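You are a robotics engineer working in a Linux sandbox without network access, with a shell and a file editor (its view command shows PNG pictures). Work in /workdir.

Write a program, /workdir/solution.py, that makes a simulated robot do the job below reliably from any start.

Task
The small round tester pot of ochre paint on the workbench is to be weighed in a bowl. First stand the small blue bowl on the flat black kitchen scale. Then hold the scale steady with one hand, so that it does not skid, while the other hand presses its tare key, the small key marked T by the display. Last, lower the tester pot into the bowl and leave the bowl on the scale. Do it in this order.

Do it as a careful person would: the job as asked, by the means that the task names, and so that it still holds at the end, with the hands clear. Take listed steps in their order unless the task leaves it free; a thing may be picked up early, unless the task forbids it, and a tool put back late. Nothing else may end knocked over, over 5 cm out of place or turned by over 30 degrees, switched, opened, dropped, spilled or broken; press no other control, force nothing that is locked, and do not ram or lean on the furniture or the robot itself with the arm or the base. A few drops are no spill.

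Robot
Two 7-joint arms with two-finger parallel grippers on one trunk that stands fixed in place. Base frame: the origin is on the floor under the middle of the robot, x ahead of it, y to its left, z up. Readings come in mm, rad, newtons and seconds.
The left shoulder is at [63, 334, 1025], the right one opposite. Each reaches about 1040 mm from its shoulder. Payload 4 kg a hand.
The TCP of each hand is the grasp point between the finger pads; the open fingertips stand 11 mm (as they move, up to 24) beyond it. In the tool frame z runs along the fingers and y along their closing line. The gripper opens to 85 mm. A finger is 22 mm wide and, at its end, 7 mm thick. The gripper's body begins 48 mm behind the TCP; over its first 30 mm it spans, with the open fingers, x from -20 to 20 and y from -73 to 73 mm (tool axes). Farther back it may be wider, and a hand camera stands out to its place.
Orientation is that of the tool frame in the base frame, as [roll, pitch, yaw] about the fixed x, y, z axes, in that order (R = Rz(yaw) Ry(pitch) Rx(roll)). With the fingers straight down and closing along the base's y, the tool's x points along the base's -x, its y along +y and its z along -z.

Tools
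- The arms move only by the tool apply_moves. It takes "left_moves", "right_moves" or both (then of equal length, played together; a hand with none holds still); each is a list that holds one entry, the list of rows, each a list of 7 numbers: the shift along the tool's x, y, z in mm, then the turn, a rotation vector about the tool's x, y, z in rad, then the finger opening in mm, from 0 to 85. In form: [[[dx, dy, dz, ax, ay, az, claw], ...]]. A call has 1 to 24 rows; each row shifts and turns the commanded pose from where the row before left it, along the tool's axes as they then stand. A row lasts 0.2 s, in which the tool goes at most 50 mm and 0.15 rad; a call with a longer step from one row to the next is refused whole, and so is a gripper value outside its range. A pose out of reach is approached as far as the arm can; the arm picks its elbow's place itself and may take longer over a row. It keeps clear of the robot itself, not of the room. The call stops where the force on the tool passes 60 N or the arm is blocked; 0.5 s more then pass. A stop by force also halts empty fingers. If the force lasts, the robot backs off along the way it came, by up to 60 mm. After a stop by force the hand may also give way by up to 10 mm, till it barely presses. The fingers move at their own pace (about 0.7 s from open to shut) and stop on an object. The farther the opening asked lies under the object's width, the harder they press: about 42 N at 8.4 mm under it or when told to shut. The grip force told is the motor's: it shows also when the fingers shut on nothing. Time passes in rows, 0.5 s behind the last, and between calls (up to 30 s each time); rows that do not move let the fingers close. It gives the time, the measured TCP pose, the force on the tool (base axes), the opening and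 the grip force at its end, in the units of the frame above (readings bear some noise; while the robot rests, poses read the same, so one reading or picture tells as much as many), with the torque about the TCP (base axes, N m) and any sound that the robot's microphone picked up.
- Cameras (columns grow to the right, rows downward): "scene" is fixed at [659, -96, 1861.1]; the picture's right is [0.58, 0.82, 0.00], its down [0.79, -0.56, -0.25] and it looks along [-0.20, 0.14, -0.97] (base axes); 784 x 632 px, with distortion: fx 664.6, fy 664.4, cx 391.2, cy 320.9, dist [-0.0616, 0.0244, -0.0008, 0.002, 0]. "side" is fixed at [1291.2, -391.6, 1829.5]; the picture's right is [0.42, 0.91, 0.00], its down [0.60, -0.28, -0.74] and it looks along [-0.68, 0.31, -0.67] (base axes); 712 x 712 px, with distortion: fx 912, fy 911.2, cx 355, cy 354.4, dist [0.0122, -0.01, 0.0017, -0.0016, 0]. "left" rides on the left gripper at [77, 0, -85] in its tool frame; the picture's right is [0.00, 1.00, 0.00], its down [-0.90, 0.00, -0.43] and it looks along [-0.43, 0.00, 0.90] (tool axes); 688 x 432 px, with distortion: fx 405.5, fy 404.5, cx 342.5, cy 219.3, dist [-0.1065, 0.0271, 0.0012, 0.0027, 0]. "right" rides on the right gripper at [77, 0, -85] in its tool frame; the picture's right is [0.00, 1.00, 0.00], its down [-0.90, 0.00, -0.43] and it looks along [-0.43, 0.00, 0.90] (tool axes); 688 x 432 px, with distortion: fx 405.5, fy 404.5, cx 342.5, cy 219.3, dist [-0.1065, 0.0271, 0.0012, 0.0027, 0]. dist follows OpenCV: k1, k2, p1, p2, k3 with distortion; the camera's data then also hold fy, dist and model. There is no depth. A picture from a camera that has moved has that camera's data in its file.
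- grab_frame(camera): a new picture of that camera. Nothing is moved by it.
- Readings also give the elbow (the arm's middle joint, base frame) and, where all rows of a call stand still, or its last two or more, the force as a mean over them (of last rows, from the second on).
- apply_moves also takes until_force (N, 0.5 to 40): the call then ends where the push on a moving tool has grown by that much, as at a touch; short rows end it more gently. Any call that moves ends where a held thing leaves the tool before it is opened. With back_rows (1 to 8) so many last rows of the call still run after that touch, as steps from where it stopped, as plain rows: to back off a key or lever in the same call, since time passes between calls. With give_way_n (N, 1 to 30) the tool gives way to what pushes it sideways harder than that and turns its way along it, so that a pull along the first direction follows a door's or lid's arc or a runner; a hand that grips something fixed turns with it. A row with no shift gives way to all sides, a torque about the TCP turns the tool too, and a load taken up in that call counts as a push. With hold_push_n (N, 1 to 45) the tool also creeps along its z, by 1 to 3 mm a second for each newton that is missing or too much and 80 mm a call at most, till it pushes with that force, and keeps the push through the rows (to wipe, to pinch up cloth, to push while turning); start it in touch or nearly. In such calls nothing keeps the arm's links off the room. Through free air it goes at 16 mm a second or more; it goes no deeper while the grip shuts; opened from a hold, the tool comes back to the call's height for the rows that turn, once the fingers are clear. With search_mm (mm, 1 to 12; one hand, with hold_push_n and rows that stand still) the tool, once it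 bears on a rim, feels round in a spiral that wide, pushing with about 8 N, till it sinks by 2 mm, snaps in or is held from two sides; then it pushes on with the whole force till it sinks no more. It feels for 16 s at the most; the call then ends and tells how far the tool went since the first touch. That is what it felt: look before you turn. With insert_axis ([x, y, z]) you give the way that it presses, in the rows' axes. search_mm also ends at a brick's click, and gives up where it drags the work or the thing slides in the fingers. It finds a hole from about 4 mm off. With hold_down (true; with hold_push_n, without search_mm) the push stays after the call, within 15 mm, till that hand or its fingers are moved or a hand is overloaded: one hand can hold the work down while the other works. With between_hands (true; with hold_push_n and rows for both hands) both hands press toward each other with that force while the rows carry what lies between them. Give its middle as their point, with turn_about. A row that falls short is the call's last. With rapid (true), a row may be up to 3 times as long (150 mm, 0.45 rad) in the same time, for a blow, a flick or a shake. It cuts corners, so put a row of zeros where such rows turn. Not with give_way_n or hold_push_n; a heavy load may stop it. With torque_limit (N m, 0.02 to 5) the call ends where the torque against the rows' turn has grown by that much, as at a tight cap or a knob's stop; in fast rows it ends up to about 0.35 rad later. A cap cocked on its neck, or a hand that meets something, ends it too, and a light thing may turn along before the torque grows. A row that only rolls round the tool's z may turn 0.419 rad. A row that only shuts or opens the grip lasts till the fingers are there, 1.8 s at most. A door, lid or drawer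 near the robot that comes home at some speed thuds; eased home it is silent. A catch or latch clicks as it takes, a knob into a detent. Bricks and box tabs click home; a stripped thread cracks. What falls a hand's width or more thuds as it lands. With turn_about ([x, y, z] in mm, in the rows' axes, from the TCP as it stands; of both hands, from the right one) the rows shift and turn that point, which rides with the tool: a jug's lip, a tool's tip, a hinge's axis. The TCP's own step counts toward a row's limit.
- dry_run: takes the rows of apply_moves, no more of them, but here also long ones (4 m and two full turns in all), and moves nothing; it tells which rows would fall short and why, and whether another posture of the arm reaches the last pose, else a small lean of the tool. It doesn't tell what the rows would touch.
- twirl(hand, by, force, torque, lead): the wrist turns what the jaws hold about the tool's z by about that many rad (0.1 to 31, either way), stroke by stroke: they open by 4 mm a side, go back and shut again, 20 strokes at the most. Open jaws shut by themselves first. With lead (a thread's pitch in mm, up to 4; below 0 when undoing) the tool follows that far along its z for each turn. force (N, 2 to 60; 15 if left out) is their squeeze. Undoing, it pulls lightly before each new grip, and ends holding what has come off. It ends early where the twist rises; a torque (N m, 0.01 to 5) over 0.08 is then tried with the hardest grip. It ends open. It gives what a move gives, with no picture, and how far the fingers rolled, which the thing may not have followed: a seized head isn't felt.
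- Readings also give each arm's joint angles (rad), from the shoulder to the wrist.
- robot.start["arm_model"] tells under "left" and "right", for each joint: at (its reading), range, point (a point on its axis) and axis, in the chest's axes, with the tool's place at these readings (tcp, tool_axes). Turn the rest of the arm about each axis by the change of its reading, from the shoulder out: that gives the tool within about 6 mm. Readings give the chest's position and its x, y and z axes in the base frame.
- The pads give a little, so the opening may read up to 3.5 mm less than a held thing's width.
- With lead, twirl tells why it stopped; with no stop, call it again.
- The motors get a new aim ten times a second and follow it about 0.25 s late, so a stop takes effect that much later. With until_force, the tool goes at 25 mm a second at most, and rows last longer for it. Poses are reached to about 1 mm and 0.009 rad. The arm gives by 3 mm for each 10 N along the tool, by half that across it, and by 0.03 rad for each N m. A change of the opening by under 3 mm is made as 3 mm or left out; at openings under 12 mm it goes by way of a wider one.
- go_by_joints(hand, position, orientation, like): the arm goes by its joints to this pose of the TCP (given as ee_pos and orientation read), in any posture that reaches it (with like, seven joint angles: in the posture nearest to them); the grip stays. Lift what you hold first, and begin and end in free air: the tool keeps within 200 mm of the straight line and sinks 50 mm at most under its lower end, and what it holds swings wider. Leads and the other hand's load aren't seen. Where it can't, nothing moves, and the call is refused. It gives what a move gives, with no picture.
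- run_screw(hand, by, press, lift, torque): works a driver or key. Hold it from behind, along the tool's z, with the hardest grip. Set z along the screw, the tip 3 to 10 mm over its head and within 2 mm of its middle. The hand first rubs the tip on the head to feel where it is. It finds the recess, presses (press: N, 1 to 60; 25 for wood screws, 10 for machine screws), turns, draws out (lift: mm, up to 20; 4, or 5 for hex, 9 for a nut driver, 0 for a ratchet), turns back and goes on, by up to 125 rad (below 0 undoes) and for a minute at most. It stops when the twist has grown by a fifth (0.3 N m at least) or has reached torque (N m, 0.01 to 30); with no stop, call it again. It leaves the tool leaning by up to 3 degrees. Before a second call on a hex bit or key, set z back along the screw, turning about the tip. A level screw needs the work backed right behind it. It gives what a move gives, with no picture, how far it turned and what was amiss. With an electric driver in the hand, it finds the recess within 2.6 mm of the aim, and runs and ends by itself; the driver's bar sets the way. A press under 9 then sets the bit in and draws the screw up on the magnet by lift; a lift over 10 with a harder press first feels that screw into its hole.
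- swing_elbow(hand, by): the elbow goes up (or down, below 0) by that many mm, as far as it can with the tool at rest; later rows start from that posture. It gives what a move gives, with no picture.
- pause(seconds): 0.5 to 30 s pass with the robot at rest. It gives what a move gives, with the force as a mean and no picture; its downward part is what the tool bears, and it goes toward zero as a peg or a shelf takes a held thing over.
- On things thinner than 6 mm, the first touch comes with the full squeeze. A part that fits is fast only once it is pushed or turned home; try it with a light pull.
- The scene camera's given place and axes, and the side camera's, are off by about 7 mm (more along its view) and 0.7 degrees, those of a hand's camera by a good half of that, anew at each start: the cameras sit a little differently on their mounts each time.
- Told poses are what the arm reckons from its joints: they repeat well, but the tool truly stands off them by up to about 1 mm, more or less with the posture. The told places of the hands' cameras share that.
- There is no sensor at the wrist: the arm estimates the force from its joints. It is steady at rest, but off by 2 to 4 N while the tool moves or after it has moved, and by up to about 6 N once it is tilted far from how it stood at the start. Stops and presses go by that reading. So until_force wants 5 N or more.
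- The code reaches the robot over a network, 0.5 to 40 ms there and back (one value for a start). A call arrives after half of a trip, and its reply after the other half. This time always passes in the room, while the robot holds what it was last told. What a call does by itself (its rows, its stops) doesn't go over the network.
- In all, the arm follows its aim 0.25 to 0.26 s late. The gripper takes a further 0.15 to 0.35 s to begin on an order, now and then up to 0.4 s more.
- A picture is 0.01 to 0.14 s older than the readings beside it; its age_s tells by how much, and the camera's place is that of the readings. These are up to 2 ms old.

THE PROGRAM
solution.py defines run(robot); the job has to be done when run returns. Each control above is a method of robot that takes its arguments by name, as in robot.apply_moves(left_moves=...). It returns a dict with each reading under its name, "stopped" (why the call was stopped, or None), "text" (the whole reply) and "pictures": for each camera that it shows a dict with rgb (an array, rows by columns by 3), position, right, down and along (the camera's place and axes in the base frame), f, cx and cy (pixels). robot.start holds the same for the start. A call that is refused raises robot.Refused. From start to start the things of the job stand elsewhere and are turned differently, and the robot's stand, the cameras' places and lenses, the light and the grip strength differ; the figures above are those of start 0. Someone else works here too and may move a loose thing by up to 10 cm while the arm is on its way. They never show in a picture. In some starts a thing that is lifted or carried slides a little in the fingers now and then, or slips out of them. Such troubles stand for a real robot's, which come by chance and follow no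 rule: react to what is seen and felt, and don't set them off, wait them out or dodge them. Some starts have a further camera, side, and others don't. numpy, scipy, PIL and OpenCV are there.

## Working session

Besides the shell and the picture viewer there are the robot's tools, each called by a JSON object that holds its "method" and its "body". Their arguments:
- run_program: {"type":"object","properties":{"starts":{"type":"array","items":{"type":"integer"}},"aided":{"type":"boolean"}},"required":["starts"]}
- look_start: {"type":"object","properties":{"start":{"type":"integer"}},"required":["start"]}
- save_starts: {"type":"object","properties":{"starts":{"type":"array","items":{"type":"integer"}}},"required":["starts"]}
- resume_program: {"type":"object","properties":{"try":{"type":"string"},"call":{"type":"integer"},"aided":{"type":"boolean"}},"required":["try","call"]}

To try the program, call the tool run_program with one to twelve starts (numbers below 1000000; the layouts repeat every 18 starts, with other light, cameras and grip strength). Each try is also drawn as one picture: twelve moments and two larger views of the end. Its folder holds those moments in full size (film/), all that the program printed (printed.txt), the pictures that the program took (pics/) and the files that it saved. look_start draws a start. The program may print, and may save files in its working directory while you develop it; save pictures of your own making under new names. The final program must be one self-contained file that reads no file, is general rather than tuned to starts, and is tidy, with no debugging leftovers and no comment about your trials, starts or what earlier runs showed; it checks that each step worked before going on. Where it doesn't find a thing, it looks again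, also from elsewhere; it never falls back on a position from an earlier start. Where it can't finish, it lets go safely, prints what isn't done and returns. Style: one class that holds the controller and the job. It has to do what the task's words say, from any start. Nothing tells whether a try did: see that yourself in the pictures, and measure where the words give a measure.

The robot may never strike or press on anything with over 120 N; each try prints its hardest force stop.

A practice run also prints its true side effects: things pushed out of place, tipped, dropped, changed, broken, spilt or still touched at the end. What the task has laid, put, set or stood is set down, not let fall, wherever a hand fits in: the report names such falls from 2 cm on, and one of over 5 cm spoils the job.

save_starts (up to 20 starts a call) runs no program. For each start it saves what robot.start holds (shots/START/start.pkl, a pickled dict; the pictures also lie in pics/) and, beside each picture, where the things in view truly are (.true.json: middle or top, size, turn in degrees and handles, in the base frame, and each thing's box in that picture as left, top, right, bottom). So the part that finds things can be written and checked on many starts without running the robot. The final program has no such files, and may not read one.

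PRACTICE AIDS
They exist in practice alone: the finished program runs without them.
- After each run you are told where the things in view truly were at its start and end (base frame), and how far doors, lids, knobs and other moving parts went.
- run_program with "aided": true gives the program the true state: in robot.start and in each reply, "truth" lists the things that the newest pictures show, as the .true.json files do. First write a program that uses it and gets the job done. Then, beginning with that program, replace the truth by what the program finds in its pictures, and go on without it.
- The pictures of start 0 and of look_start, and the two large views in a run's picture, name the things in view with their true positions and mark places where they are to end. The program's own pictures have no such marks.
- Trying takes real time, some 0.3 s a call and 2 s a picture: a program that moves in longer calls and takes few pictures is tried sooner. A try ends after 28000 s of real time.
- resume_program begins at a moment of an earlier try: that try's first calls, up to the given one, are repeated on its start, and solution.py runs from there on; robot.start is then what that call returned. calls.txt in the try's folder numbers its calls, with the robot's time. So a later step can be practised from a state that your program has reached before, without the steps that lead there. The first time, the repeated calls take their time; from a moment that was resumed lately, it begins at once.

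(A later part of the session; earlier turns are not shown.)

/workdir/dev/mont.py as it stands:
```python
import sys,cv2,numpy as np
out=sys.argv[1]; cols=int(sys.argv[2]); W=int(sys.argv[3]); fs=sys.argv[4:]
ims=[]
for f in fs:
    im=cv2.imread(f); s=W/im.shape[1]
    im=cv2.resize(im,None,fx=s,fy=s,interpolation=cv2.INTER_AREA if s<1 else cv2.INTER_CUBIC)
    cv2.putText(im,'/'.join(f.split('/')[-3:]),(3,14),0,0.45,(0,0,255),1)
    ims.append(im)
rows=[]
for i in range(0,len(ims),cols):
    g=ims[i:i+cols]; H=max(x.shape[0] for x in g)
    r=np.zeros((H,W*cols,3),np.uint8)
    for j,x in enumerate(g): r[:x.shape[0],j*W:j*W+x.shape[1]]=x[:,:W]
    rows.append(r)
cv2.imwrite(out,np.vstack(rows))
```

View /tmp/e.png

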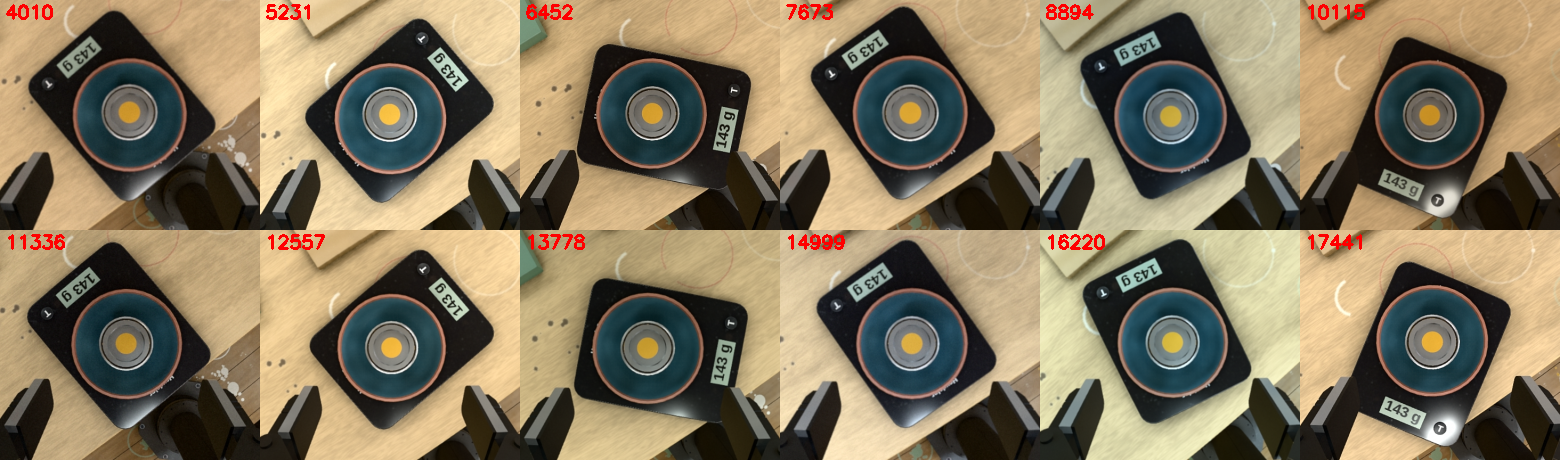

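View /tmp/m.png

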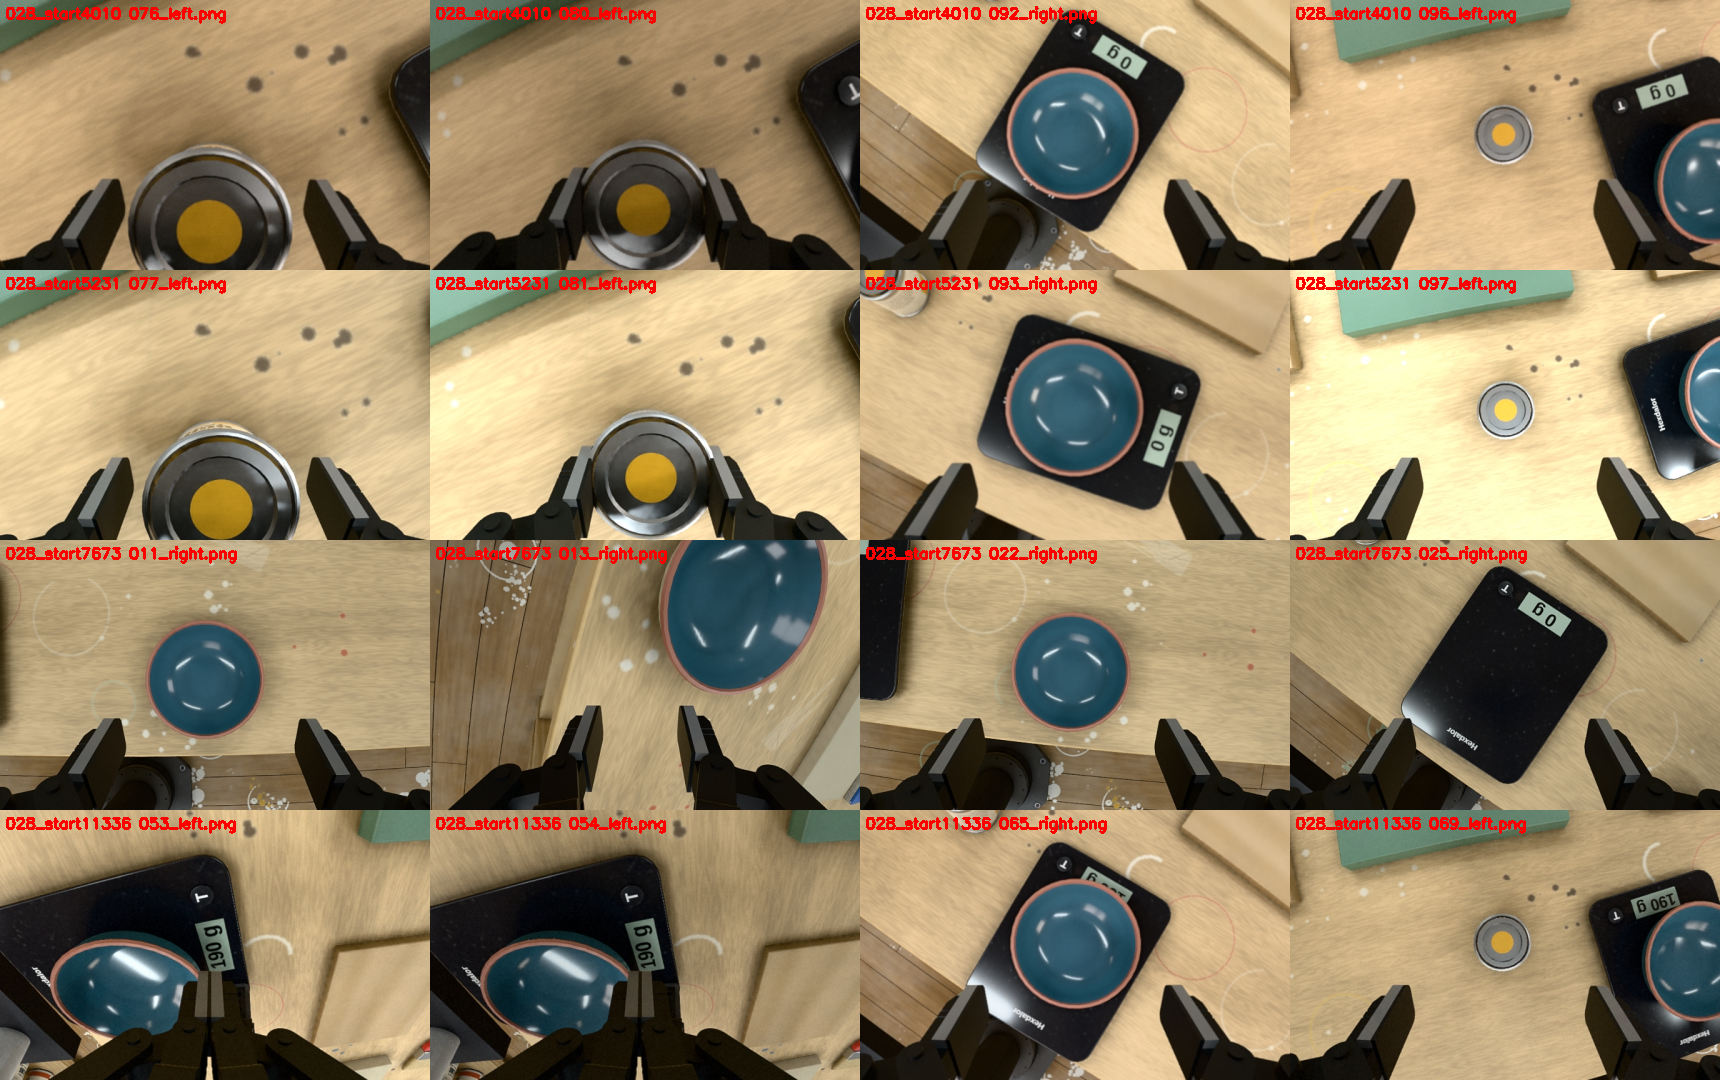

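```bash
cd /workdir/runs/028_start11336/pics; ls *.png | tr '\n' ' ' | cut -c1-420; python3 ../../../dev/mont.py /tmp/m.png 3 480 $(ls *.png | awk -F_ '$1>=34 && $1<=65' | tail -6)
```

```text
000_left.png 000_right.png 000_scene.png 000_side.png 008_right.png 011_right.png 013_right.png 016_right.png 019_right.png 021_right.png 023_right.png 026_right.png 028_right.png 030_right.png 036_right.png 040_left.png 046_right.png 047_right.png 053_left.png 054_left.png 065_right.png 069_left.png 073_right.png 075_right.png 078_right.png 081_right.png 083_right.png 085_right.png 087_right.png 094_right.png 097_le
```

View /tmp/m.png

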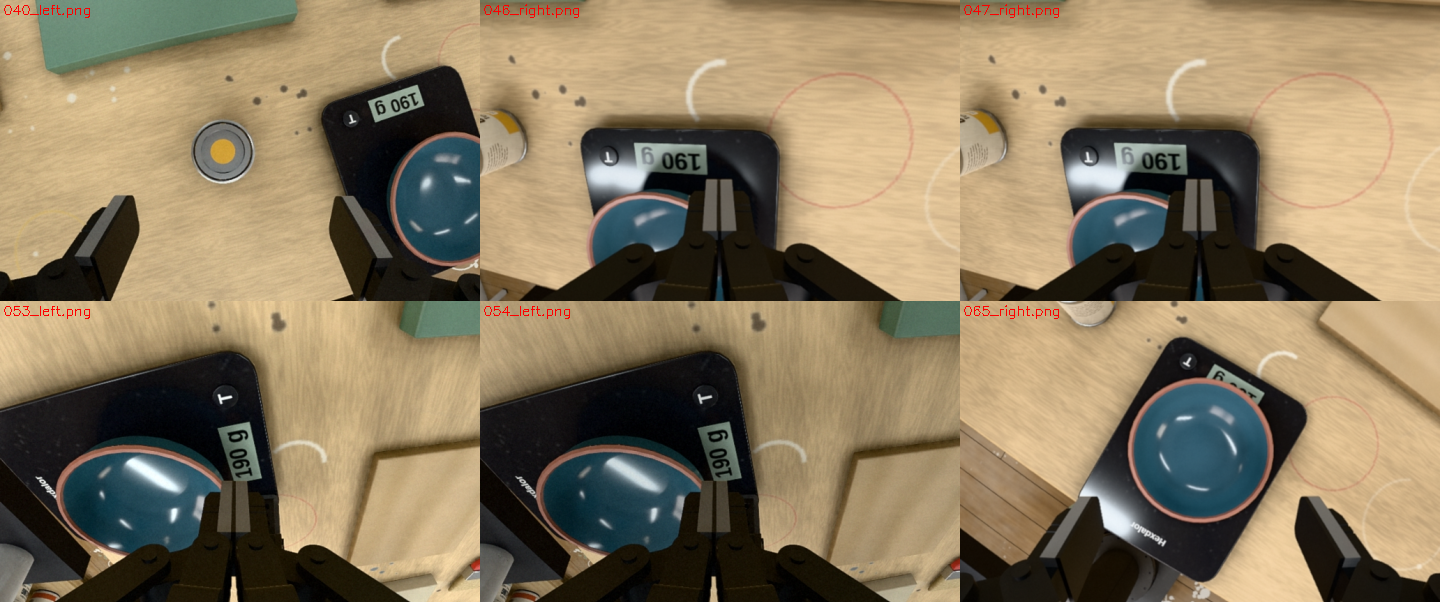

